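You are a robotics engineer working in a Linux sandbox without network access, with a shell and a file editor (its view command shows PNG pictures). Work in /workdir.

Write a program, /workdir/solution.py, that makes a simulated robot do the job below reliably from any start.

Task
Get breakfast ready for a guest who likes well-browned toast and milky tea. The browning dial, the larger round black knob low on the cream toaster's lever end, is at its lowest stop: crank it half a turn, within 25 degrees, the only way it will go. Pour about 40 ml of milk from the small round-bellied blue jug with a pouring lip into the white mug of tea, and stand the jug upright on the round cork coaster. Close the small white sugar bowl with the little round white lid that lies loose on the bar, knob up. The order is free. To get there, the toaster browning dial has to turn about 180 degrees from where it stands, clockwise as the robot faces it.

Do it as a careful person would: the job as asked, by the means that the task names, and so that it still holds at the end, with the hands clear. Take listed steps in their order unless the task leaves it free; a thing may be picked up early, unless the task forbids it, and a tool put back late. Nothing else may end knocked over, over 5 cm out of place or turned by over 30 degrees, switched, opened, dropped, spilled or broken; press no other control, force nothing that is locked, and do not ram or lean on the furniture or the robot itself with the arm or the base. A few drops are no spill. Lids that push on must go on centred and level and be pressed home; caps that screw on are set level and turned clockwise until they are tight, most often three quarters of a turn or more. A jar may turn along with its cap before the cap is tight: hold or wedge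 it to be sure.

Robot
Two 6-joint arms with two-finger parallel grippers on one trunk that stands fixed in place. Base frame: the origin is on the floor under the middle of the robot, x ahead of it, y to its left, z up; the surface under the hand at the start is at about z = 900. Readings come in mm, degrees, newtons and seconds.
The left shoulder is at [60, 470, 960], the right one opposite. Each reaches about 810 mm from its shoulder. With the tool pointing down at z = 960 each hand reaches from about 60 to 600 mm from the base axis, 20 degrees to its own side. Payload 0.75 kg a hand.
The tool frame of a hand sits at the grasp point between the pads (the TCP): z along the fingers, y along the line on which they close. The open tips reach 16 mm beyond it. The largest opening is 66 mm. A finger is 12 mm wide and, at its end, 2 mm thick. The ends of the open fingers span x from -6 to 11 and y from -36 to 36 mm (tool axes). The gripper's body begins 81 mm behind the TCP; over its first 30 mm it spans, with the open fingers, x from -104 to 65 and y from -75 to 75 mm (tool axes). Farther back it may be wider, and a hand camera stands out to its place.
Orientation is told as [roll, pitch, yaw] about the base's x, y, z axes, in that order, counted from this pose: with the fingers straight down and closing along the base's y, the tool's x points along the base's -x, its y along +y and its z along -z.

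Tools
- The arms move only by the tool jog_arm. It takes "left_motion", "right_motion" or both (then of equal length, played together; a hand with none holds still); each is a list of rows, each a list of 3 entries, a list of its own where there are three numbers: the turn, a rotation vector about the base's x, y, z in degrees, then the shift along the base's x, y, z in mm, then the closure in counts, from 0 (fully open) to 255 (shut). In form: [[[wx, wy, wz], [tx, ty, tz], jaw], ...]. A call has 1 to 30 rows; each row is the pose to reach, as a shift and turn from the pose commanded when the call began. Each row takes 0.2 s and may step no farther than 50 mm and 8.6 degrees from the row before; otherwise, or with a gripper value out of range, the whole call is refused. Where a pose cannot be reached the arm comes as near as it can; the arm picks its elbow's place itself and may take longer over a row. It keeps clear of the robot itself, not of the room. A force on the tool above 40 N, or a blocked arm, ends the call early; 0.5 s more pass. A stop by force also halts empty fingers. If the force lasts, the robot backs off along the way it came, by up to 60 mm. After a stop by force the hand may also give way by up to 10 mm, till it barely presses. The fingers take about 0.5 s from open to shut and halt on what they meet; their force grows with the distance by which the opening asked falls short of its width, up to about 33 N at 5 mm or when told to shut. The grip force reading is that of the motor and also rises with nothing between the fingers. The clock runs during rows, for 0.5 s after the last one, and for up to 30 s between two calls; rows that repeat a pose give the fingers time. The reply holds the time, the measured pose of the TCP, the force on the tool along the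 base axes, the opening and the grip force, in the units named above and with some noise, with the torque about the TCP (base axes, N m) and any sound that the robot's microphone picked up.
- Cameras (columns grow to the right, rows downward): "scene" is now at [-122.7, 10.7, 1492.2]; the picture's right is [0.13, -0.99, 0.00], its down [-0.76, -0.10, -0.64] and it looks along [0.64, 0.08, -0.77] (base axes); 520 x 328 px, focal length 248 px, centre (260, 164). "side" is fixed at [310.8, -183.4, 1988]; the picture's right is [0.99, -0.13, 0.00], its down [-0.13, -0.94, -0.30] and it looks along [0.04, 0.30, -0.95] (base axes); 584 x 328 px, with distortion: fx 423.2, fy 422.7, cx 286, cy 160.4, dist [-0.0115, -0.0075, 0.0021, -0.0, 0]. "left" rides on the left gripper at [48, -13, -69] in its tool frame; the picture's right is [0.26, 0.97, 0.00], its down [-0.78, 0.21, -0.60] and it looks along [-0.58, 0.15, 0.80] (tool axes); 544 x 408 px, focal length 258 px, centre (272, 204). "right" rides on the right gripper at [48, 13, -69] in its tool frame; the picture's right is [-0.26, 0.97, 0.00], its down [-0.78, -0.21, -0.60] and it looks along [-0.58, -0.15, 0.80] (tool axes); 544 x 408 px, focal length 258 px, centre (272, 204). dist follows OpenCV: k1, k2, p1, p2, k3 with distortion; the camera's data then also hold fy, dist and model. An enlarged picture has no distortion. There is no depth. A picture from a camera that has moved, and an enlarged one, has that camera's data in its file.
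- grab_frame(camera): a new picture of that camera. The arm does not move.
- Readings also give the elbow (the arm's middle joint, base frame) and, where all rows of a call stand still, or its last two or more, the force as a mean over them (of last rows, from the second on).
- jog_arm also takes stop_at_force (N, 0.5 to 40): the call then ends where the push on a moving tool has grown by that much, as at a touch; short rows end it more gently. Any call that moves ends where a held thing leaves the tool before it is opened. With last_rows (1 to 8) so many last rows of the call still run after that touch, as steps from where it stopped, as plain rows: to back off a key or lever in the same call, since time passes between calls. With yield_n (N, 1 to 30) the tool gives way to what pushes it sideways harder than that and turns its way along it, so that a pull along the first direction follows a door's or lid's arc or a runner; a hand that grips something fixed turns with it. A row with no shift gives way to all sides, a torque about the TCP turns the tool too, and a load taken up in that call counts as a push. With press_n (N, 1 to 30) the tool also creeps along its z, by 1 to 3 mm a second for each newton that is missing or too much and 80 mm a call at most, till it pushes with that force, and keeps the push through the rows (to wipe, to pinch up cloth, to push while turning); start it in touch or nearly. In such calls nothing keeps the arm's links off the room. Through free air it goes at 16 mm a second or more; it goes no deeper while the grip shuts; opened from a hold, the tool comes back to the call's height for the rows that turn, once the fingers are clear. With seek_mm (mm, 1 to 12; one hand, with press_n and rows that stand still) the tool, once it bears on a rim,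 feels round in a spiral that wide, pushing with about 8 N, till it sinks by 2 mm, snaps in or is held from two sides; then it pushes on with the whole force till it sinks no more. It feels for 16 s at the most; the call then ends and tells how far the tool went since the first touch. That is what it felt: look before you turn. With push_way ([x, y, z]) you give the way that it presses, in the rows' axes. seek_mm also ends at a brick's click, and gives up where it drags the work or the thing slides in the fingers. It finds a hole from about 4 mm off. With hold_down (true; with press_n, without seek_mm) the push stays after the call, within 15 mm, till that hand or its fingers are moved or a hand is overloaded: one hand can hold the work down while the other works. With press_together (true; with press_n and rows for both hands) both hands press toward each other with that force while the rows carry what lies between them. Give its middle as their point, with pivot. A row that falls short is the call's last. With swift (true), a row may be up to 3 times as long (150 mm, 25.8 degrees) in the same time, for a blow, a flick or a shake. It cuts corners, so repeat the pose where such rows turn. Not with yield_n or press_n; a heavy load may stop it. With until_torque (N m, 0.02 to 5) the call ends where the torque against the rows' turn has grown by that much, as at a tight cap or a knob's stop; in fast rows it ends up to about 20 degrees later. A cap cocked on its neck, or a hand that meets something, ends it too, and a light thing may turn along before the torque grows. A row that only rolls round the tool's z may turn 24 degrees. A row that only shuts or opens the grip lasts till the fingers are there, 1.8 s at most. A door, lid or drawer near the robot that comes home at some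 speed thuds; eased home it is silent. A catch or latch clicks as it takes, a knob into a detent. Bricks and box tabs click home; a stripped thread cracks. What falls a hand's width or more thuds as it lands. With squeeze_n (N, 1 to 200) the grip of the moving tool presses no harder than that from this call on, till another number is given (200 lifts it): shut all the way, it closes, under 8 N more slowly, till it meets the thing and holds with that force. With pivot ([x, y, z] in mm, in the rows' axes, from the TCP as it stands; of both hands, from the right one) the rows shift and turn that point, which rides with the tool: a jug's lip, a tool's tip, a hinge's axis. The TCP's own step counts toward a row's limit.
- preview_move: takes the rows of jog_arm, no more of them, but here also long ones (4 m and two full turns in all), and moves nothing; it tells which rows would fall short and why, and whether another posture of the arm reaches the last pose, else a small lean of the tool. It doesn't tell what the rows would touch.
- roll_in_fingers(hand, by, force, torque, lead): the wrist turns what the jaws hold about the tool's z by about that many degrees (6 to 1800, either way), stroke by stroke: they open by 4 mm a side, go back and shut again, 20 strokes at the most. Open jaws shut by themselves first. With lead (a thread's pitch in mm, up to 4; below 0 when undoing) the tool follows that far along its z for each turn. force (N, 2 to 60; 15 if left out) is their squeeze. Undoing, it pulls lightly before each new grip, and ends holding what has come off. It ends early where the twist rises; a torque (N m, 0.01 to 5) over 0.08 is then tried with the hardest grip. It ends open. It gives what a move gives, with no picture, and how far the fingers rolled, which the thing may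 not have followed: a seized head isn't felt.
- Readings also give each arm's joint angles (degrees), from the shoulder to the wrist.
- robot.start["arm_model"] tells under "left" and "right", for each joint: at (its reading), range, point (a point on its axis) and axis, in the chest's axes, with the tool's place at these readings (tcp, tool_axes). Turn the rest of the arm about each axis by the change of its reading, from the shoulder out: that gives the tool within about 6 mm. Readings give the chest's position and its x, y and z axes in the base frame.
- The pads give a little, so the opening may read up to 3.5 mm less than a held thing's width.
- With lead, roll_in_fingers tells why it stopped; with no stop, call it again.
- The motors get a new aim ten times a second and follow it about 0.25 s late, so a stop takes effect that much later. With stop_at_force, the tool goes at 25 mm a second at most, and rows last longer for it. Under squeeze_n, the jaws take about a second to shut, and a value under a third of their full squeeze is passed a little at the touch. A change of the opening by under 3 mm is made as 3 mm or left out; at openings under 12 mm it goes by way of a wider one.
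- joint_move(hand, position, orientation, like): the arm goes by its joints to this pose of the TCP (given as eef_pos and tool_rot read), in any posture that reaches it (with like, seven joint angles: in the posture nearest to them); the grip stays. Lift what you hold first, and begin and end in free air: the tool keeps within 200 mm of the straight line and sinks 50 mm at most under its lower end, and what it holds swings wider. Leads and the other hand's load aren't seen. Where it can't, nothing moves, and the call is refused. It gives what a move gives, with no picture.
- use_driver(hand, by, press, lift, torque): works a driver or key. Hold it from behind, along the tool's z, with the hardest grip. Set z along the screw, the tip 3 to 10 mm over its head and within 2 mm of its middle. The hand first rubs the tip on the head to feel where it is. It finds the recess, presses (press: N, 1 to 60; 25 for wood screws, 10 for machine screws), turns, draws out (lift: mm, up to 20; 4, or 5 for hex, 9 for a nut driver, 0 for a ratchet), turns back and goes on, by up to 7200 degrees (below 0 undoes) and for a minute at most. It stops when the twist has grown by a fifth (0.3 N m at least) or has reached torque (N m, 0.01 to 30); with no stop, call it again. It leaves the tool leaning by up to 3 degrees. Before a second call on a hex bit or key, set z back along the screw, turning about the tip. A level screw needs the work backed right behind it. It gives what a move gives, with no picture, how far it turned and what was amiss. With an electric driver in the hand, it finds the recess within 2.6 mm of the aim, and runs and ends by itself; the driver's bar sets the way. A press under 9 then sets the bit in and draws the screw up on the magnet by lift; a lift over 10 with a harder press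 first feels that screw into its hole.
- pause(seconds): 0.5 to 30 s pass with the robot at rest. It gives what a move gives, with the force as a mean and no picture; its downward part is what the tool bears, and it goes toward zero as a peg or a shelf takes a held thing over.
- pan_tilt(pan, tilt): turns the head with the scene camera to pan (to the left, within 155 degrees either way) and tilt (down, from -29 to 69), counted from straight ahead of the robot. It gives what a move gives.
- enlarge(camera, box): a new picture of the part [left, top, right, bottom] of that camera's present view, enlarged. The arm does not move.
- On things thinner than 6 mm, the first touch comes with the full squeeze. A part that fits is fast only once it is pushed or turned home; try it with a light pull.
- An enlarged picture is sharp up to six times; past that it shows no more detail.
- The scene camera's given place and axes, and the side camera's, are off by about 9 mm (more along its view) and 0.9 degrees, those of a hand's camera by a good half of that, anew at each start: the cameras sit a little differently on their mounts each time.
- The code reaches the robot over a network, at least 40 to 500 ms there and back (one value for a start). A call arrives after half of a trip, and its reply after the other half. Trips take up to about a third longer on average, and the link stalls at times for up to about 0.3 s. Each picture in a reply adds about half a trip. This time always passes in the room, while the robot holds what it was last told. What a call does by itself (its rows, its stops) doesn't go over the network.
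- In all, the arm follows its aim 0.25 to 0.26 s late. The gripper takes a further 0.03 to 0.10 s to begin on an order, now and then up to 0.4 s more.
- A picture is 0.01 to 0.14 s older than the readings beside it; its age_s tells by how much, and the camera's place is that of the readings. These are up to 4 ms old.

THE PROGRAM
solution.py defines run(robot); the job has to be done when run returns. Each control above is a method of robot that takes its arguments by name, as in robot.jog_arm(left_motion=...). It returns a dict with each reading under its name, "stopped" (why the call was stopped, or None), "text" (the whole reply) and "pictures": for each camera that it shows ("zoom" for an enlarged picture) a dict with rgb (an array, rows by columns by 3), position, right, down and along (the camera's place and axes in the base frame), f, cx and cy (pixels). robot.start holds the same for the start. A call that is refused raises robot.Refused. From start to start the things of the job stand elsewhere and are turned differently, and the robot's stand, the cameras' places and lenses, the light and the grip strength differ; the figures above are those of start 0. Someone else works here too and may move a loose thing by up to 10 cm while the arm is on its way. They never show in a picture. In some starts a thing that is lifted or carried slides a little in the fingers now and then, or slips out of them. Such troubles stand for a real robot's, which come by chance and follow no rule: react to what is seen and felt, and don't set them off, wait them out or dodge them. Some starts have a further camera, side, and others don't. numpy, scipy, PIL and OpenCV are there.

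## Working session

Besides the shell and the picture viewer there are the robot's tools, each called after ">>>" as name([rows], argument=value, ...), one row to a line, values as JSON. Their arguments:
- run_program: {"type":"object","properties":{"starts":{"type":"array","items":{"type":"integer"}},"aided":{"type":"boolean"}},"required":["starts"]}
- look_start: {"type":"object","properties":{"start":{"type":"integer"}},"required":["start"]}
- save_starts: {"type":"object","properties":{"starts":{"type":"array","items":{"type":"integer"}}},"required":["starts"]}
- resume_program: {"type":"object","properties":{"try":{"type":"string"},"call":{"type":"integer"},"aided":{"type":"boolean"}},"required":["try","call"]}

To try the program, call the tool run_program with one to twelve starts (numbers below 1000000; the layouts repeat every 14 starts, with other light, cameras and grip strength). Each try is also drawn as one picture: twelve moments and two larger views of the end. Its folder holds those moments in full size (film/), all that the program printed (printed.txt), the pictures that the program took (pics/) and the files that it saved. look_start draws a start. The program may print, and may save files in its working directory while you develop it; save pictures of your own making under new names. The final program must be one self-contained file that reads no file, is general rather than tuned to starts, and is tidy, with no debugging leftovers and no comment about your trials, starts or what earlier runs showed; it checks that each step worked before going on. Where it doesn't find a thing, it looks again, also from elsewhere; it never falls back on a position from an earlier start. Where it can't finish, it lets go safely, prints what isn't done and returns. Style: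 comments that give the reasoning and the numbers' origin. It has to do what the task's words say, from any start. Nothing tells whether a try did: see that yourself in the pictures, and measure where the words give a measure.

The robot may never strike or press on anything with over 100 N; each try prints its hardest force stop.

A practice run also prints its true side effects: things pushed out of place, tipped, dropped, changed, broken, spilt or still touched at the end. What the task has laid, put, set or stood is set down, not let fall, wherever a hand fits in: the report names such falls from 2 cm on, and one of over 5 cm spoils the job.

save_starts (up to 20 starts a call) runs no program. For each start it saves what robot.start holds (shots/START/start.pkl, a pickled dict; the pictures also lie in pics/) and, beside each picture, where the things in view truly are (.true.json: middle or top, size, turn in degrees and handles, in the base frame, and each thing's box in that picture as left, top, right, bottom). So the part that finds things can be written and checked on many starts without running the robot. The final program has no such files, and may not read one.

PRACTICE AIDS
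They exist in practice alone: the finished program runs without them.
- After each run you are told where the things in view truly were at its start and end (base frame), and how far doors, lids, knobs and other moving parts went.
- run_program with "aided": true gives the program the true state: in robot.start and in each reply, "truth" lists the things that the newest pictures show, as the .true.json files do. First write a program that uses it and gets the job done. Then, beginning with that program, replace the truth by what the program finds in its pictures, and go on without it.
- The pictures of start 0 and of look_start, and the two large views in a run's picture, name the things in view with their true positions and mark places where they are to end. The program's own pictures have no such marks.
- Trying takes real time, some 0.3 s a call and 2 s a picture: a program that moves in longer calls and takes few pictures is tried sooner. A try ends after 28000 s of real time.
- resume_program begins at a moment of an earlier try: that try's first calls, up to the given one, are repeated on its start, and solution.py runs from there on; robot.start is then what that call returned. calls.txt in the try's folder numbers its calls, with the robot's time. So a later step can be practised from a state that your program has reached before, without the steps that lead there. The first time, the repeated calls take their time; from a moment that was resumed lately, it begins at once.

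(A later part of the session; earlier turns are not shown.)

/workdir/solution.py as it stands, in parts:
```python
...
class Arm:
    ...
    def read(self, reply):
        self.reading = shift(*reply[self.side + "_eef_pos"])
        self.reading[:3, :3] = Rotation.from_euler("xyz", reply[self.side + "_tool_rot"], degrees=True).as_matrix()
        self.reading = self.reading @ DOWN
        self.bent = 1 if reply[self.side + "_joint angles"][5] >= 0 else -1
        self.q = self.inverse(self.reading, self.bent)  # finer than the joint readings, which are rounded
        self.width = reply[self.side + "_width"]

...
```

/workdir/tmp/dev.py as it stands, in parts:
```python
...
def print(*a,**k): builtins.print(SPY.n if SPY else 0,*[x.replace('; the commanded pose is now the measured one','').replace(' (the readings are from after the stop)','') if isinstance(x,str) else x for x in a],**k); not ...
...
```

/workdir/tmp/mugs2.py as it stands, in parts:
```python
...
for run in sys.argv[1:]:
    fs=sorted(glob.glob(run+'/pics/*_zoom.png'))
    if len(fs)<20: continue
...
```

View /workdir/tmp/m.png

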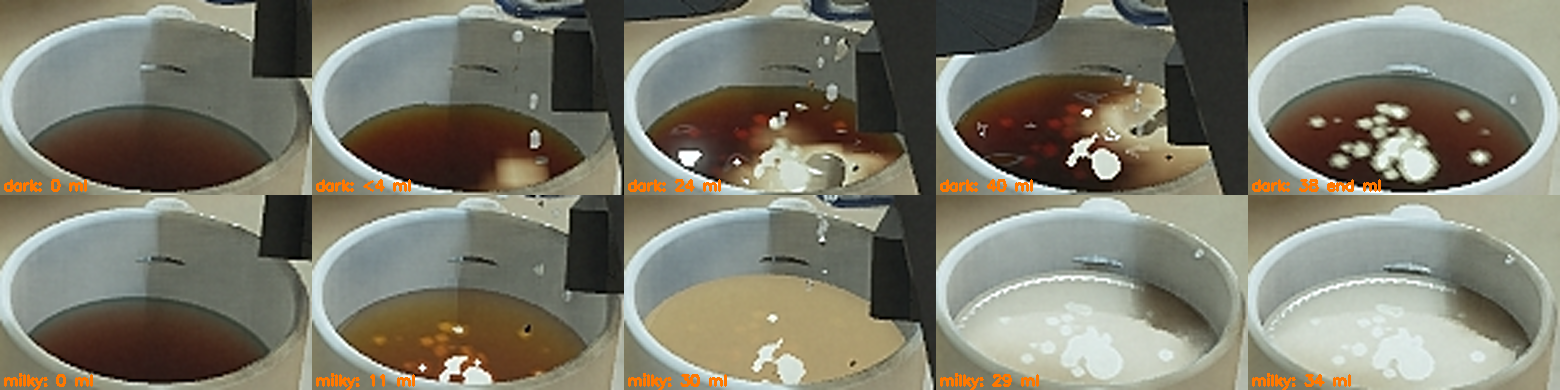

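>>> run_program(starts=[234,235,236,237,238,239,240,241,242,243,244,245])

```text
start 234: the program ran to its end; ended at 297 s after 247 calls; force stops 0; side effects: none; picture: runs/032_start234/film.png
truly, at the start (base frame, mm): sugar bowl lid middle [493.0, -131.0, 918.0], turned -80.0 degrees; sugar bowl middle [315.0, -133.0, 932.0], turned -152.0 degrees; toaster browning dial middle [532.0, 250.0, 938.0], turned to 0.0 degrees (shut 0.0, open 250.0); milk jug middle [324.0, 67.0, 950.0], turned 46.0 degrees; mug middle [582.0, 32.0, 947.0], turned -154.0 degrees; coaster middle [283.0, 348.0, 903.0], turned 116.0 degrees; slice of bread middle [389.0, -530.0, 913.0]; side plate middle [390.0, -530.0, 910.0], turned -90.0 degrees; toaster cancel button middle [535.0, 310.0, 938.0], slid to -0.0 (shut 0.0, open 2.0); tealight middle [560.0, -610.0, 908.0], turned -90.0 degrees; toaster lever middle [641.0, 280.0, 1026.0], slid to -0.0 (shut 0.0, open 76.0); teaspoon middle [615.0, -340.0, 907.0], turned -82.0 degrees; toaster middle [672.0, 280.0, 995.0], turned -90.0 degrees
truly, at the end (base frame, mm): sugar bowl lid middle [315.0, -132.0, 976.0], turned -69.0 degrees; sugar bowl middle [315.0, -132.0, 932.0], turned -152.0 degrees; toaster browning dial middle [531.0, 251.0, 938.0], turned to 178.4 degrees (shut 0.0, open 250.0); milk jug middle [302.0, 346.0, 956.0], turned 1.0 degrees; mug middle [582.0, 32.0, 947.0], turned -154.0 degrees; coaster middle [283.0, 347.0, 903.0], turned 116.0 degrees; slice of bread middle [389.0, -530.0, 913.0]; side plate middle [390.0, -530.0, 910.0], turned -90.0 degrees; tealight middle [560.0, -610.0, 908.0], turned -90.0 degrees
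truly, parts that move: toaster browning dial turns from 0 (shut) to 250 (open) degrees: 0 at the start, 0 to 178.4 on the way, 178.4 at the end; toaster cancel button slides from 0 (shut) to 2 (open) mm: -0 at the start, -0 to -0 on the way, -0 at the end; toaster lever slides from 0 (shut) to 76 (open) mm: -0 at the start, -0 to -0 on the way, -0 at the end; top bar drawer slides from 0 (shut) to 390 (open) mm: 0 at the start, 0 to 0 on the way, 0 at the end; dial turns from 0 (shut) to 355 (open) degrees: 0 at the start, 0 to 0 on the way, 0 at the end; middle bar drawer slides from 0 (shut) to 390 (open) mm: 0 at the start, 0 to 0 on the way, 0 at the end; kettle switch turns from 0 (shut) to 14 (open) degrees: 0 at the start, 0 to 0 on the way, 0 at the end; kettle lid turns from 0 (shut) to 82 (open) degrees: -0 at the start, -0 to -0 on the way, -0 at the end
Done: dial turned 182 degrees, 39 ml poured, jug and lid in place.

start 235: the program ran to its end; ended at 464 s after 361 calls; force stops 0; side effects: none; picture: runs/032_start235/film.png
truly, at the start (base frame, mm): sugar bowl lid middle [460.0, -377.0, 918.0], turned -180.0 degrees; sugar bowl middle [349.0, -187.0, 932.0], turned -171.0 degrees; toaster browning dial middle [582.0, 200.0, 938.0], turned to 0.0 degrees (shut 0.0, open 250.0); milk jug middle [447.0, 49.0, 950.0], turned -60.0 degrees; mug middle [617.0, -101.0, 947.0], turned -129.0 degrees; coaster middle [437.0, 248.0, 903.0], turned 74.0 degrees; slice of bread middle [439.0, -580.0, 913.0]; side plate middle [440.0, -580.0, 910.0], turned -90.0 degrees; tealight middle [610.0, -660.0, 908.0], turned -90.0 degrees; teaspoon middle [665.0, -390.0, 907.0], turned -82.0 degrees
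truly, at the end (base frame, mm): sugar bowl lid middle [352.0, -185.0, 976.0], turned -145.0 degrees; sugar bowl middle [351.0, -185.0, 932.0], turned -171.0 degrees; toaster browning dial middle [581.0, 201.0, 938.0], turned to 176.7 degrees (shut 0.0, open 250.0); milk jug middle [452.0, 257.0, 956.0], turned 0.0 degrees; mug middle [617.0, -101.0, 947.0], turned -129.0 degrees; coaster middle [434.0, 259.0, 903.0], turned 72.0 degrees; slice of bread middle [439.0, -580.0, 913.0]; side plate middle [440.0, -580.0, 910.0], turned -90.0 degrees
truly, parts that move: toaster browning dial turns from 0 (shut) to 250 (open) degrees: 0 at the start, 0 to 176.7 on the way, 176.7 at the end; toaster cancel button slides from 0 (shut) to 2 (open) mm: -0 at the start, -0 to -0 on the way, -0 at the end; toaster lever slides from 0 (shut) to 76 (open) mm: -0 at the start, -0 to -0 on the way, -0 at the end; top bar drawer slides from 0 (shut) to 390 (open) mm: 0 at the start, 0 to 0 on the way, 0 at the end; dial turns from 0 (shut) to 355 (open) degrees: 0 at the start, 0 to 0 on the way, 0 at the end; middle bar drawer slides from 0 (shut) to 390 (open) mm: 0 at the start, 0 to 0 on the way, 0 at the end; kettle switch turns from 0 (shut) to 14 (open) degrees: 0 at the start, 0 to 0 on the way, 0 at the end; kettle lid turns from 0 (shut) to 82 (open) degrees: -0 at the start, -0 to -0 on the way, -0 at the end
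Trouble with the milk: the jug has slid toward the fingers' ends.
Trouble with the lid: the right arm was stopped: stopped in row 5 (right hand): the held thing left the tool; the commanded pose is now the measured one.
Done: dial turned 181 degrees, 39 ml poured, jug and lid in place.

start 236: the program ran to its end; ended at 522 s after 357 calls; force stops 0; side effects: none; picture: runs/032_start236/film.png
truly, at the start (base frame, mm): sugar bowl lid middle [499.0, -306.0, 918.0], turned 171.0 degrees; sugar bowl middle [356.0, -158.0, 932.0], turned 49.0 degrees; toaster browning dial middle [532.0, 250.0, 938.0], turned to 0.0 degrees (shut 0.0, open 250.0); milk jug middle [479.0, 183.0, 950.0], turned -83.0 degrees; mug middle [555.0, -19.0, 947.0], turned 169.0 degrees; coaster middle [309.0, 135.0, 903.0], turned -46.0 degrees; slice of bread middle [389.0, -530.0, 913.0]; side plate middle [390.0, -530.0, 910.0], turned -90.0 degrees; tealight middle [560.0, -610.0, 908.0], turned -90.0 degrees; teaspoon middle [615.0, -340.0, 907.0], turned -82.0 degrees; toaster cancel button middle [535.0, 310.0, 938.0], slid to -0.0 (shut 0.0, open 2.0); toaster lever middle [641.0, 280.0, 1026.0], slid to -0.0 (shut 0.0, open 76.0)
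truly, at the end (base frame, mm): sugar bowl lid middle [356.0, -157.0, 976.0], turned -160.0 degrees; sugar bowl middle [356.0, -158.0, 932.0], turned 50.0 degrees; toaster browning dial middle [531.0, 251.0, 938.0], turned to 176.8 degrees (shut 0.0, open 250.0); milk jug middle [288.0, 129.0, 956.0], turned -164.0 degrees; mug middle [555.0, -19.0, 947.0], turned 169.0 degrees; coaster middle [310.0, 137.0, 903.0], turned -46.0 degrees; slice of bread middle [389.0, -530.0, 913.0]; side plate middle [390.0, -530.0, 910.0], turned -90.0 degrees; tealight middle [560.0, -610.0, 908.0], turned -90.0 degrees; toaster cancel button middle [535.0, 311.0, 938.0], slid to -0.0 (shut 0.0, open 2.0)
truly, parts that move: toaster browning dial turns from 0 (shut) to 250 (open) degrees: 0 at the start, 0 to 176.8 on the way, 176.8 at the end; toaster cancel button slides from 0 (shut) to 2 (open) mm: -0 at the start, -0 to -0 on the way, -0 at the end; toaster lever slides from 0 (shut) to 76 (open) mm: -0 at the start, -0 to -0 on the way, -0 at the end; top bar drawer slides from 0 (shut) to 390 (open) mm: 0 at the start, 0 to 0 on the way, 0 at the end; dial turns from 0 (shut) to 355 (open) degrees: 0 at the start, 0 to 0 on the way, 0 at the end; kettle switch turns from 0 (shut) to 14 (open) degrees: 0 at the start, 0 to 0 on the way, 0 at the end; middle bar drawer slides from 0 (shut) to 390 (open) mm: 0 at the start, 0 to 0 on the way, 0 at the end; kettle lid turns from 0 (shut) to 82 (open) degrees: -0 at the start, -0 to -0 on the way, -0 at the end
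Trouble with the dial: the jug has slid toward the fingers' ends.
Done: dial turned 180 degrees, 37 ml poured, jug and lid in place.

start 237: the program ran to its end; ended at 500 s after 378 calls; force stops 0; side effects: none; picture: runs/032_start237/film.png
truly, at the start (base frame, mm): sugar bowl lid middle [512.0, -333.0, 918.0], turned -68.0 degrees; sugar bowl middle [313.0, -274.0, 932.0], turned -117.0 degrees; toaster browning dial middle [532.0, 250.0, 938.0], turned to 0.0 degrees (shut 0.0, open 250.0); milk jug middle [300.0, 45.0, 950.0], turned 81.0 degrees; mug middle [434.0, -116.0, 947.0], turned -121.0 degrees; coaster middle [339.0, 271.0, 903.0], turned 88.0 degrees; slice of bread middle [389.0, -530.0, 913.0]; side plate middle [390.0, -530.0, 910.0], turned -90.0 degrees; tealight middle [560.0, -610.0, 908.0], turned -90.0 degrees; toaster lever middle [641.0, 280.0, 1026.0], slid to -0.0 (shut 0.0, open 76.0); teaspoon middle [615.0, -340.0, 907.0], turned -82.0 degrees
truly, at the end (base frame, mm): sugar bowl lid middle [313.0, -273.0, 976.0], turned -37.0 degrees; sugar bowl middle [313.0, -274.0, 932.0], turned -117.0 degrees; toaster browning dial middle [531.0, 250.0, 938.0], turned to 177.9 degrees (shut 0.0, open 250.0); milk jug middle [343.0, 290.0, 956.0], turned 91.0 degrees; mug middle [434.0, -116.0, 947.0], turned -121.0 degrees; coaster middle [340.0, 269.0, 903.0], turned 89.0 degrees; slice of bread middle [389.0, -530.0, 913.0]; side plate middle [390.0, -530.0, 910.0], turned -90.0 degrees; tealight middle [560.0, -610.0, 908.0], turned -90.0 degrees
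truly, parts that move: toaster browning dial turns from 0 (shut) to 250 (open) degrees: 0 at the start, 0 to 177.9 on the way, 177.9 at the end; toaster lever slides from 0 (shut) to 76 (open) mm: -0 at the start, -0 to -0 on the way, -0 at the end; toaster cancel button slides from 0 (shut) to 2 (open) mm: -0 at the start, -0 to -0 on the way, -0 at the end; top bar drawer slides from 0 (shut) to 390 (open) mm: 0 at the start, 0 to 0 on the way, 0 at the end; dial turns from 0 (shut) to 355 (open) degrees: 0 at the start, 0 to 0 on the way, 0 at the end; middle bar drawer slides from 0 (shut) to 390 (open) mm: 0 at the start, 0 to 0 on the way, 0 at the end; kettle switch turns from 0 (shut) to 14 (open) degrees: 0 at the start, 0 to 0 on the way, 0 at the end; kettle lid turns from 0 (shut) to 82 (open) degrees: -0 at the start, -0 to -0 on the way, -0 at the end
Trouble with the lid: the lid has slid toward the fingers' ends.
Done: dial turned 182 degrees, 36 ml poured, jug and lid in place.

start 238: the program ran to its end; ended at 424 s after 302 calls; force stops 0; side effects: none; picture: runs/032_start238/film.png
truly, at the start (base frame, mm): sugar bowl lid middle [525.0, -84.0, 918.0], turned -172.0 degrees; sugar bowl middle [348.0, -21.0, 932.0], turned 54.0 degrees; toaster browning dial middle [582.0, 350.0, 938.0], turned to 0.0 degrees (shut 0.0, open 250.0); milk jug middle [361.0, 245.0, 950.0], turned 147.0 degrees; mug middle [495.0, 50.0, 947.0], turned 116.0 degrees; coaster middle [386.0, 408.0, 903.0], turned -71.0 degrees; slice of bread middle [439.0, -430.0, 913.0]; side plate middle [440.0, -430.0, 910.0], turned -90.0 degrees; tealight middle [610.0, -510.0, 908.0], turned -90.0 degrees; toaster cancel button middle [585.0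, 410.0, 938.0], slid to -0.0 (shut 0.0, open 2.0); toaster lever middle [691.0, 380.0, 1026.0], slid to -0.0 (shut 0.0, open 76.0)
truly, at the end (base frame, mm): sugar bowl lid middle [349.0, -21.0, 976.0], turned -164.0 degrees; sugar bowl middle [349.0, -21.0, 932.0], turned 54.0 degrees; toaster browning dial middle [580.0, 352.0, 938.0], turned to 177.8 degrees (shut 0.0, open 250.0); milk jug middle [386.0, 425.0, 956.0], turned 88.0 degrees; mug middle [495.0, 50.0, 947.0], turned 117.0 degrees; coaster middle [386.0, 408.0, 903.0], turned -71.0 degrees; slice of bread middle [439.0, -430.0, 913.0]; side plate middle [440.0, -430.0, 910.0], turned -90.0 degrees
truly, parts that move: toaster browning dial turns from 0 (shut) to 250 (open) degrees: 0 at the start, 0 to 177.8 on the way, 177.8 at the end; toaster cancel button slides from 0 (shut) to 2 (open) mm: -0 at the start, -0 to -0 on the way, -0 at the end; toaster lever slides from 0 (shut) to 76 (open) mm: -0 at the start, -0 to -0 on the way, -0 at the end; top bar drawer slides from 0 (shut) to 390 (open) mm: 0 at the start, 0 to 0 on the way, 0 at the end; dial turns from 0 (shut) to 355 (open) degrees: 0 at the start, 0 to 0 on the way, 0 at the end; middle bar drawer slides from 0 (shut) to 390 (open) mm: 0 at the start, 0 to 0 on the way, 0 at the end; kettle switch turns from 0 (shut) to 14 (open) degrees: 0 at the start, 0 to 0 on the way, 0 at the end; kettle lid turns from 0 (shut) to 82 (open) degrees: -0 at the start, -0 to -0 on the way, -0 at the end
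Done: dial turned 179 degrees, 38 ml poured, jug and lid in place.

start 239: the program ran to its end; ended at 655 s after 604 calls; force stops 0; side effects: none; picture: runs/032_start239/film.png
truly, at the start (base frame, mm): sugar bowl lid middle [563.0, -334.0, 918.0], turned 166.0 degrees; sugar bowl middle [457.0, -187.0, 932.0], turned -51.0 degrees; toaster browning dial middle [632.0, 250.0, 938.0], turned to 0.0 degrees (shut 0.0, open 250.0); milk jug middle [460.0, 144.0, 950.0], turned -121.0 degrees; mug middle [604.0, -106.0, 947.0], turned -10.0 degrees; coaster middle [464.0, 358.0, 903.0], turned -145.0 degrees; slice of bread middle [489.0, -530.0, 913.0]; side plate middle [490.0, -530.0, 910.0], turned -90.0 degrees
truly, at the end (base frame, mm): sugar bowl lid middle [460.0, -184.0, 976.0], turned -176.0 degrees; sugar bowl middle [460.0, -184.0, 932.0], turned -51.0 degrees; toaster browning dial middle [632.0, 250.0, 938.0], turned to 178.2 degrees (shut 0.0, open 250.0); milk jug middle [468.0, 378.0, 956.0], turned 90.0 degrees; mug middle [604.0, -106.0, 947.0], turned -10.0 degrees; coaster middle [465.0, 357.0, 903.0], turned -145.0 degrees; slice of bread middle [489.0, -530.0, 913.0]; side plate middle [490.0, -530.0, 910.0], turned -90.0 degrees
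truly, parts that move: toaster browning dial turns from 0 (shut) to 250 (open) degrees: 0 at the start, 0 to 178.2 on the way, 178.2 at the end; toaster cancel button slides from 0 (shut) to 2 (open) mm: -0 at the start, -0 to -0 on the way, -0 at the end; toaster lever slides from 0 (shut) to 76 (open) mm: -0 at the start, -0 to -0 on the way, -0 at the end; top bar drawer slides from 0 (shut) to 390 (open) mm: 0 at the start, 0 to 0 on the way, 0 at the end; dial turns from 0 (shut) to 355 (open) degrees: 0 at the start, 0 to 0 on the way, 0 at the end; middle bar drawer slides from 0 (shut) to 390 (open) mm: 0 at the start, 0 to 0 on the way, 0 at the end; kettle switch turns from 0 (shut) to 14 (open) degrees: 0 at the start, 0 to 0 on the way, 0 at the end; kettle lid turns from 0 (shut) to 82 (open) degrees: -0 at the start, -0 to -0 on the way, -0 at the end
Trouble with the lid: the lid is not where it was.
Done: dial turned 182 degrees, 40 ml poured, jug and lid in place.

start 240: the program ran to its end; ended at 259 s after 225 calls; force stops 0; side effects: none; picture: runs/032_start240/film.png
truly, at the start (base frame, mm): sugar bowl lid middle [529.0, -284.0, 918.0], turned 165.0 degrees; sugar bowl middle [339.0, -270.0, 932.0], turned -90.0 degrees; toaster browning dial middle [532.0, 150.0, 938.0], turned to 0.0 degrees (shut 0.0, open 250.0); milk jug middle [361.0, -109.0, 950.0], turned -55.0 degrees; mug middle [579.0, -174.0, 947.0], turned 170.0 degrees; coaster middle [322.0, 200.0, 903.0], turned 148.0 degrees
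truly, at the end (base frame, mm): sugar bowl lid middle [340.0, -270.0, 976.0], turned -175.0 degrees; sugar bowl middle [339.0, -270.0, 932.0], turned -90.0 degrees; toaster browning dial middle [531.0, 151.0, 938.0], turned to 175.6 degrees (shut 0.0, open 250.0); milk jug middle [316.0, 180.0, 956.0], turned -103.0 degrees; mug middle [579.0, -174.0, 947.0], turned 170.0 degrees; coaster middle [322.0, 201.0, 903.0], turned 149.0 degrees; slice of bread middle [389.0, -630.0, 913.0]; side plate middle [390.0, -630.0, 910.0], turned -90.0 degrees
truly, parts that move: toaster browning dial turns from 0 (shut) to 250 (open) degrees: 0 at the start, 0 to 175.6 on the way, 175.6 at the end; toaster lever slides from 0 (shut) to 76 (open) mm: -0 at the start, -0 to -0 on the way, -0 at the end; top bar drawer slides from 0 (shut) to 390 (open) mm: 0 at the start, 0 to 0 on the way, 0 at the end; dial turns from 0 (shut) to 355 (open) degrees: 0 at the start, 0 to 0 on the way, 0 at the end; toaster cancel button slides from 0 (shut) to 2 (open) mm: -0 at the start, -0 to -0 on the way, -0 at the end; middle bar drawer slides from 0 (shut) to 390 (open) mm: 0 at the start, 0 to 0 on the way, 0 at the end; kettle switch turns from 0 (shut) to 14 (open) degrees: 0 at the start, 0 to 0 on the way, 0 at the end; kettle lid turns from 0 (shut) to 82 (open) degrees: -0 at the start, -0 to -0 on the way, -0 at the end
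Done: dial turned 181 degrees, 38 ml poured, jug and lid in place.

start 241: the program ran to its end; ended at 555 s after 344 calls; force stops 0; side effects: none; picture: runs/032_start241/film.png
truly, at the start (base frame, mm): sugar bowl lid middle [630.0, -250.0, 918.0], turned 73.0 degrees; sugar bowl middle [332.0, -162.0, 932.0], turned -64.0 degrees; toaster browning dial middle [582.0, 200.0, 938.0], turned to 0.0 degrees (shut 0.0, open 250.0); milk jug middle [503.0, 55.0, 950.0], turned 36.0 degrees; mug middle [482.0, -101.0, 947.0], turned 30.0 degrees; coaster middle [350.0, 302.0, 903.0], turned 152.0 degrees; slice of bread middle [439.0, -580.0, 913.0]; side plate middle [440.0, -580.0, 910.0], turned -90.0 degrees; toaster cancel button middle [585.0, 260.0, 938.0], slid to -0.0 (shut 0.0, open 2.0); tealight middle [610.0, -660.0, 908.0], turned -90.0 degrees
truly, at the end (base frame, mm): sugar bowl lid middle [334.0, -160.0, 976.0], turned 102.0 degrees; sugar bowl middle [334.0, -160.0, 932.0], turned -64.0 degrees; toaster browning dial middle [581.0, 201.0, 938.0], turned to 175.6 degrees (shut 0.0, open 250.0); milk jug middle [376.0, 299.0, 956.0], turned -1.0 degrees; mug middle [482.0, -101.0, 947.0], turned 30.0 degrees; coaster middle [351.0, 302.0, 903.0], turned 152.0 degrees; slice of bread middle [439.0, -580.0, 913.0]; side plate middle [440.0, -580.0, 910.0], turned -90.0 degrees
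truly, parts that move: toaster browning dial turns from 0 (shut) to 250 (open) degrees: 0 at the start, 0 to 175.6 on the way, 175.6 at the end; toaster cancel button slides from 0 (shut) to 2 (open) mm: -0 at the start, -0 to -0 on the way, -0 at the end; toaster lever slides from 0 (shut) to 76 (open) mm: -0 at the start, -0 to -0 on the way, -0 at the end; top bar drawer slides from 0 (shut) to 390 (open) mm: 0 at the start, 0 to 0 on the way, 0 at the end; dial turns from 0 (shut) to 355 (open) degrees: 0 at the start, 0 to 0 on the way, 0 at the end; middle bar drawer slides from 0 (shut) to 390 (open) mm: 0 at the start, 0 to 0 on the way, 0 at the end; kettle switch turns from 0 (shut) to 14 (open) degrees: 0 at the start, 0 to 0 on the way, 0 at the end; kettle lid turns from 0 (shut) to 82 (open) degrees: -0 at the start, -0 to -0 on the way, -0 at the end
Done: dial turned 181 degrees, 37 ml poured, jug and lid in place.

start 242: the program ran to its end; ended at 423 s after 314 calls; force stops 0; side effects: none; picture: runs/032_start242/film.png
truly, at the start (base frame, mm): sugar bowl lid middle [511.0, -360.0, 918.0], turned 115.0 degrees; sugar bowl middle [313.0, -361.0, 932.0], turned 25.0 degrees; toaster browning dial middle [532.0, 150.0, 938.0], turned to 0.0 degrees (shut 0.0, open 250.0); milk jug middle [428.0, -67.0, 950.0], turned -145.0 degrees; mug middle [677.0, -158.0, 947.0], turned -13.0 degrees; coaster middle [430.0, 264.0, 903.0], turned -59.0 degrees
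truly, at the end (base frame, mm): sugar bowl lid middle [313.0, -360.0, 976.0], turned 125.0 degrees; sugar bowl middle [313.0, -361.0, 932.0], turned 25.0 degrees; toaster browning dial middle [532.0, 149.0, 938.0], turned to 177.9 degrees (shut 0.0, open 250.0); milk jug middle [440.0, 281.0, 956.0], turned 76.0 degrees; mug middle [677.0, -158.0, 947.0], turned -13.0 degrees; coaster middle [431.0, 262.0, 903.0], turned -58.0 degrees; slice of bread middle [389.0, -630.0, 913.0]; side plate middle [390.0, -630.0, 910.0], turned -90.0 degrees
truly, parts that move: toaster browning dial turns from 0 (shut) to 250 (open) degrees: 0 at the start, 0 to 177.9 on the way, 177.9 at the end; toaster cancel button slides from 0 (shut) to 2 (open) mm: -0 at the start, -0 to -0 on the way, -0 at the end; toaster lever slides from 0 (shut) to 76 (open) mm: -0 at the start, -0 to -0 on the way, -0 at the end; top bar drawer slides from 0 (shut) to 390 (open) mm: 0 at the start, 0 to 0 on the way, 0 at the end; dial turns from 0 (shut) to 355 (open) degrees: 0 at the start, 0 to 0 on the way, 0 at the end; middle bar drawer slides from 0 (shut) to 390 (open) mm: 0 at the start, 0 to 0 on the way, 0 at the end; kettle switch turns from 0 (shut) to 14 (open) degrees: 0 at the start, 0 to 0 on the way, 0 at the end; kettle lid turns from 0 (shut) to 82 (open) degrees: -0 at the start, -0 to -0 on the way, -0 at the end
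Done: dial turned 182 degrees, 37 ml poured, jug and lid in place.

start 243: the program ran to its end; ended at 580 s after 406 calls; force stops 0; side effects: none; picture: runs/032_start243/film.png
truly, at the start (base frame, mm): sugar bowl lid middle [470.0, -245.0, 918.0], turned -132.0 degrees; sugar bowl middle [483.0, -42.0, 932.0], turned -87.0 degrees; toaster browning dial middle [532.0, 350.0, 938.0], turned to 0.0 degrees (shut 0.0, open 250.0); milk jug middle [414.0, 157.0, 950.0], turned -90.0 degrees; mug middle [554.0, 123.0, 947.0], turned 148.0 degrees; coaster middle [297.0, 430.0, 903.0], turned -116.0 degrees; slice of bread middle [389.0, -430.0, 913.0]; side plate middle [390.0, -430.0, 910.0], turned -90.0 degrees; tealight middle [560.0, -510.0, 908.0], turned -90.0 degrees; toaster cancel button middle [535.0, 410.0, 938.0], slid to -0.0 (shut 0.0, open 2.0); toaster lever middle [641.0, 380.0, 1026.0], slid to -0.0 (shut 0.0, open 76.0); kitchen scale middle [550.0, -750.0, 909.0], turned -90.0 degrees; toaster middle [672.0, 380.0, 995.0], turned -90.0 degrees
truly, at the end (base frame, mm): sugar bowl lid middle [484.0, -42.0, 976.0], turned -122.0 degrees; sugar bowl middle [483.0, -42.0, 932.0], turned -87.0 degrees; toaster browning dial middle [531.0, 350.0, 938.0], turned to 179.6 degrees (shut 0.0, open 250.0); milk jug middle [299.0, 448.0, 956.0], turned 90.0 degrees; mug middle [554.0, 123.0, 947.0], turned 148.0 degrees; coaster middle [297.0, 430.0, 903.0], turned -116.0 degrees; slice of bread middle [389.0, -430.0, 913.0]; side plate middle [390.0, -430.0, 910.0], turned -90.0 degrees; tealight middle [560.0, -510.0, 908.0], turned -90.0 degrees; toaster lever middle [640.0, 380.0, 1026.0], slid to -0.0 (shut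 0.0, open 76.0); kitchen scale tare button middle [464.0, -805.0, 919.0], slid to -0.0 (shut 0.0, open 2.0)
truly, parts that move: toaster browning dial turns from 0 (shut) to 250 (open) degrees: 0 at the start, 0 to 179.6 on the way, 179.6 at the end; toaster cancel button slides from 0 (shut) to 2 (open) mm: -0 at the start, -0 to -0 on the way, -0 at the end; toaster lever slides from 0 (shut) to 76 (open) mm: -0 at the start, -0 to -0 on the way, -0 at the end; kitchen scale tare button slides from 0 (shut) to 2 (open) mm: -0 at the start, -0 to -0 on the way, -0 at the end; top bar drawer slides from 0 (shut) to 390 (open) mm: 0 at the start, 0 to 0 on the way, 0 at the end; dial turns from 0 (shut) to 355 (open) degrees: 0 at the start, 0 to 0 on the way, 0 at the end; middle bar drawer slides from 0 (shut) to 390 (open) mm: 0 at the start, 0 to 0 on the way, 0 at the end; kettle switch turns from 0 (shut) to 14 (open) degrees: 0 at the start, 0 to 0 on the way, 0 at the end
Trouble with the lid: the right arm was stopped: stopped in row 8 (right hand): the held thing left the tool; the commanded pose is now the measured one.
Trouble with the lid: the right arm was stopped: stopped in row 5 (right hand): the held thing left the tool; the commanded pose is now the measured one.
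Trouble with the lid: the lid is not where it was.
Trouble with the lid: the lid has slid toward the fingers' ends.
Done: dial turned 181 degrees, 38 ml poured, jug and lid in place.

start 244: the program ran to its end; ended at 322 s after 266 calls; force stops 0; side effects: none; picture: runs/032_start244/film.png
truly, at the start (base frame, mm): sugar bowl lid middle [450.0, -212.0, 918.0], turned 73.0 degrees; sugar bowl middle [436.0, -55.0, 932.0], turned 61.0 degrees; toaster browning dial middle [582.0, 350.0, 938.0], turned to 0.0 degrees (shut 0.0, open 250.0); milk jug middle [380.0, 186.0, 950.0], turned -126.0 degrees; mug middle [558.0, 75.0, 947.0], turned -178.0 degrees; coaster middle [356.0, 388.0, 903.0], turned -64.0 degrees; slice of bread middle [439.0, -430.0, 913.0]; side plate middle [440.0, -430.0, 910.0], turned -90.0 degrees; toaster cancel button middle [585.0, 410.0, 938.0], slid to -0.0 (shut 0.0, open 2.0); tealight middle [610.0, -510.0, 908.0], turned -90.0 degrees; toaster lever middle [691.0, 380.0, 1026.0], slid to -0.0 (shut 0.0, open 76.0)
truly, at the end (base frame, mm): sugar bowl lid middle [436.0, -54.0, 976.0], turned 93.0 degrees; sugar bowl middle [436.0, -54.0, 932.0], turned 61.0 degrees; toaster browning dial middle [581.0, 351.0, 938.0], turned to 179.4 degrees (shut 0.0, open 250.0); milk jug middle [356.0, 406.0, 956.0], turned 105.0 degrees; mug middle [558.0, 75.0, 947.0], turned -177.0 degrees; coaster middle [356.0, 388.0, 903.0], turned -64.0 degrees; slice of bread middle [439.0, -430.0, 913.0]; side plate middle [440.0, -430.0, 910.0], turned -90.0 degrees; tealight middle [610.0, -510.0, 908.0], turned -90.0 degrees
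truly, parts that move: toaster browning dial turns from 0 (shut) to 250 (open) degrees: 0 at the start, 0 to 179.4 on the way, 179.4 at the end; toaster cancel button slides from 0 (shut) to 2 (open) mm: -0 at the start, -0 to -0 on the way, -0 at the end; toaster lever slides from 0 (shut) to 76 (open) mm: -0 at the start, -0 to -0 on the way, -0 at the end; top bar drawer slides from 0 (shut) to 390 (open) mm: 0 at the start, 0 to 0 on the way, 0 at the end; dial turns from 0 (shut) to 355 (open) degrees: 0 at the start, 0 to 0 on the way, 0 at the end; middle bar drawer slides from 0 (shut) to 390 (open) mm: 0 at the start, 0 to 0 on the way, 0 at the end; kettle lid turns from 0 (shut) to 82 (open) degrees: -0 at the start, -0 to -0 on the way, -0 at the end; kettle switch turns from 0 (shut) to 14 (open) degrees: 0 at the start, 0 to 0 on the way, 0 at the end
Done: dial turned 181 degrees, 39 ml poured, jug and lid in place.

start 245: the program ran to its end; ended at 304 s after 251 calls; force stops 0; side effects: none; picture: runs/032_start245/film.png
truly, at the start (base frame, mm): sugar bowl lid middle [446.0, -266.0, 918.0], turned -91.0 degrees; sugar bowl middle [373.0, -68.0, 932.0], turned 99.0 degrees; toaster browning dial middle [532.0, 350.0, 938.0], turned to 0.0 degrees (shut 0.0, open 250.0); milk jug middle [371.0, 85.0, 950.0], turned 40.0 degrees; mug middle [628.0, 154.0, 947.0], turned 50.0 degrees; coaster middle [438.0, 232.0, 903.0], turned 157.0 degrees; slice of bread middle [389.0, -430.0, 913.0]; side plate middle [390.0, -430.0, 910.0], turned -90.0 degrees; tealight middle [560.0, -510.0, 908.0], turned -90.0 degrees; toaster cancel button middle [535.0, 410.0, 938.0], slid to -0.0 (shut 0.0, open 2.0); toaster lever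 middle [641.0, 380.0, 1026.0], slid to -0.0 (shut 0.0, open 76.0); kitchen scale tare button middle [464.0, -805.0, 919.0], slid to -0.0 (shut 0.0, open 2.0); kitchen scale middle [550.0, -750.0, 909.0], turned -90.0 degrees
truly, at the end (base frame, mm): sugar bowl lid middle [374.0, -67.0, 976.0], turned -57.0 degrees; sugar bowl middle [373.0, -68.0, 932.0], turned 99.0 degrees; toaster browning dial middle [531.0, 351.0, 938.0], turned to 177.4 degrees (shut 0.0, open 250.0); milk jug middle [451.0, 248.0, 956.0], turned 61.0 degrees; mug middle [628.0, 154.0, 947.0], turned 50.0 degrees; coaster middle [439.0, 231.0, 903.0], turned 158.0 degrees; slice of bread middle [389.0, -430.0, 913.0]; side plate middle [390.0, -430.0, 910.0], turned -90.0 degrees; tealight middle [560.0, -510.0, 908.0], turned -90.0 degrees; toaster lever middle [640.0, 381.0, 1026.0], slid to -0.0 (shut 0.0, open 76.0); kitchen scale tare button middle [464.0, -805.0, 919.0], slid to -0.0 (shut 0.0, open 2.0); kitchen scale middle [550.0, -750.0, 909.0], turned -90.0 degrees
truly, parts that move: toaster browning dial turns from 0 (shut) to 250 (open) degrees: 0 at the start, 0 to 177.4 on the way, 177.4 at the end; toaster cancel button slides from 0 (shut) to 2 (open) mm: -0 at the start, -0 to -0 on the way, -0 at the end; toaster lever slides from 0 (shut) to 76 (open) mm: -0 at the start, -0 to -0 on the way, -0 at the end; kitchen scale tare button slides from 0 (shut) to 2 (open) mm: -0 at the start, -0 to -0 on the way, -0 at the end; top bar drawer slides from 0 (shut) to 390 (open) mm: 0 at the start, 0 to 0 on the way, 0 at the end; dial turns from 0 (shut) to 355 (open) degrees: 0 at the start, 0 to 0 on the way, 0 at the end; middle bar drawer slides from 0 (shut) to 390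 (open) mm: 0 at the start, 0 to 0 on the way, 0 at the end; kettle switch turns from 0 (shut) to 14 (open) degrees: 0 at the start, 0 to 0 on the way, 0 at the end
Trouble with the lid: the lid is not where it was.
Done: dial turned 180 degrees, 38 ml poured, jug and lid in place.
```

```bash
cd /workdir
cmp solution.py runs/032_start245/solution.py && echo same; python3 - <<'E'
import glob,cv2,numpy as np
mugs=[];ends=[]
for run in sorted(glob.glob('runs/032_*')):
    fs=sorted(glob.glob(run+'/pics/*_zoom.png')); n=run.split('start')[-1]
    a=cv2.imread(fs[-2]); h,w=a.shape[:2]; a=cv2.resize(a[h//2-125:h//2+135,w//2-130:w//2+130],(180,180),interpolation=cv2.INTER_AREA)
    e=cv2.imread(sorted(glob.glob(run+'/film/*.png'))[-1])[110:290,130:470].copy()
    cv2.putText(a,n,(3,14),0,.5,(0,255,255),1); mugs.append(np.hstack([a,e]))
cv2.imwrite('tmp/m.png',np.vstack([np.hstack(mugs[i:i+3]) for i in range(0,12,3)]))
E
```

```text
same
```

View /workdir/tmp/m.png

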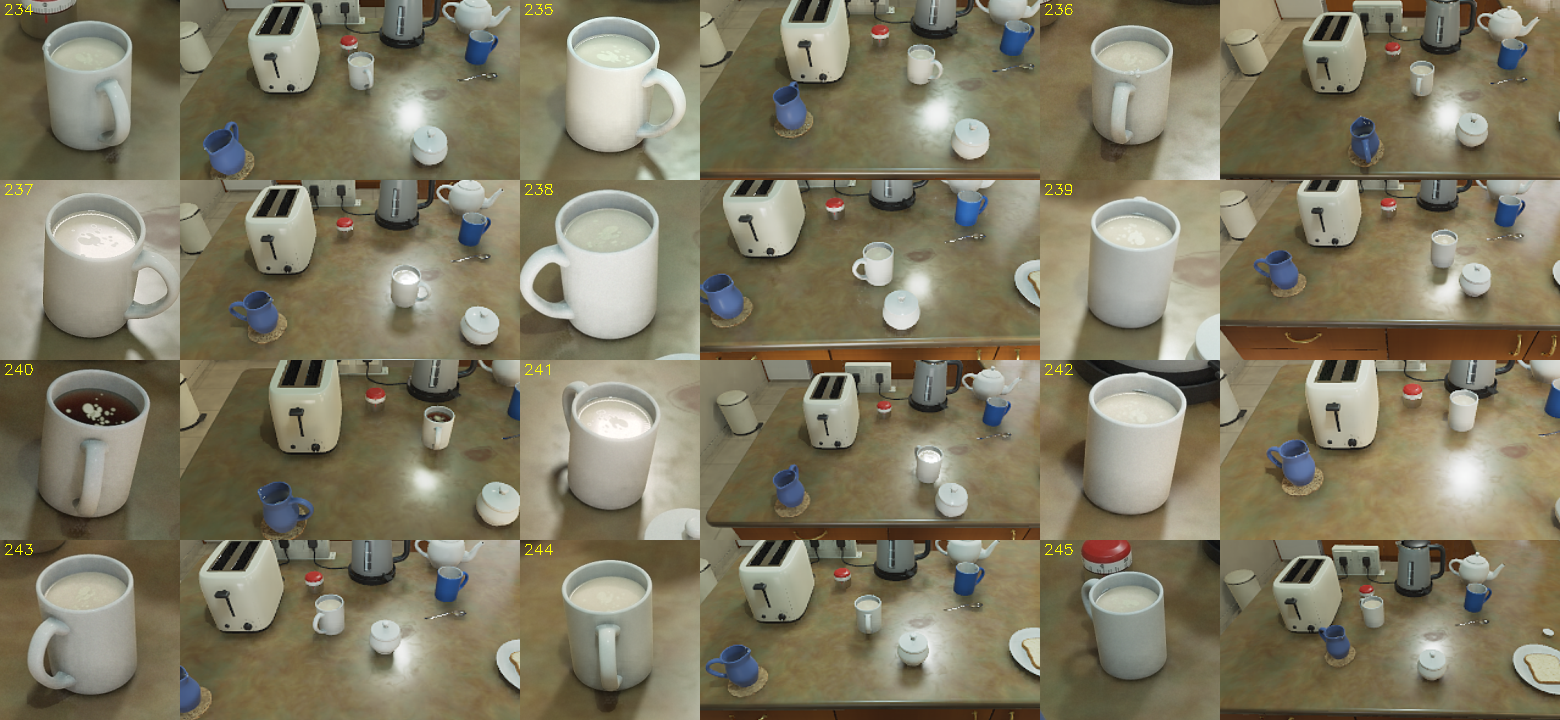

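```bash
cd /workdir && md5sum solution.py old/solution_029_final.py && python3 -c "import ast;ast.parse(open('solution.py').read());print('parses')" && wc -l solution.py && grep -nE "open\(|truth|imwrite|\.save\(|np\.load|pickle" solution.py; ls
```

```text
3cc60226dd095fe1eb184d76e4b22913  solution.py
3cc60226dd095fe1eb184d76e4b22913  old/solution_029_final.py
parses
1894 solution.py
__pycache__
build.sh
old
pics
runs
shots
solution.py
src
start0
tmp
```

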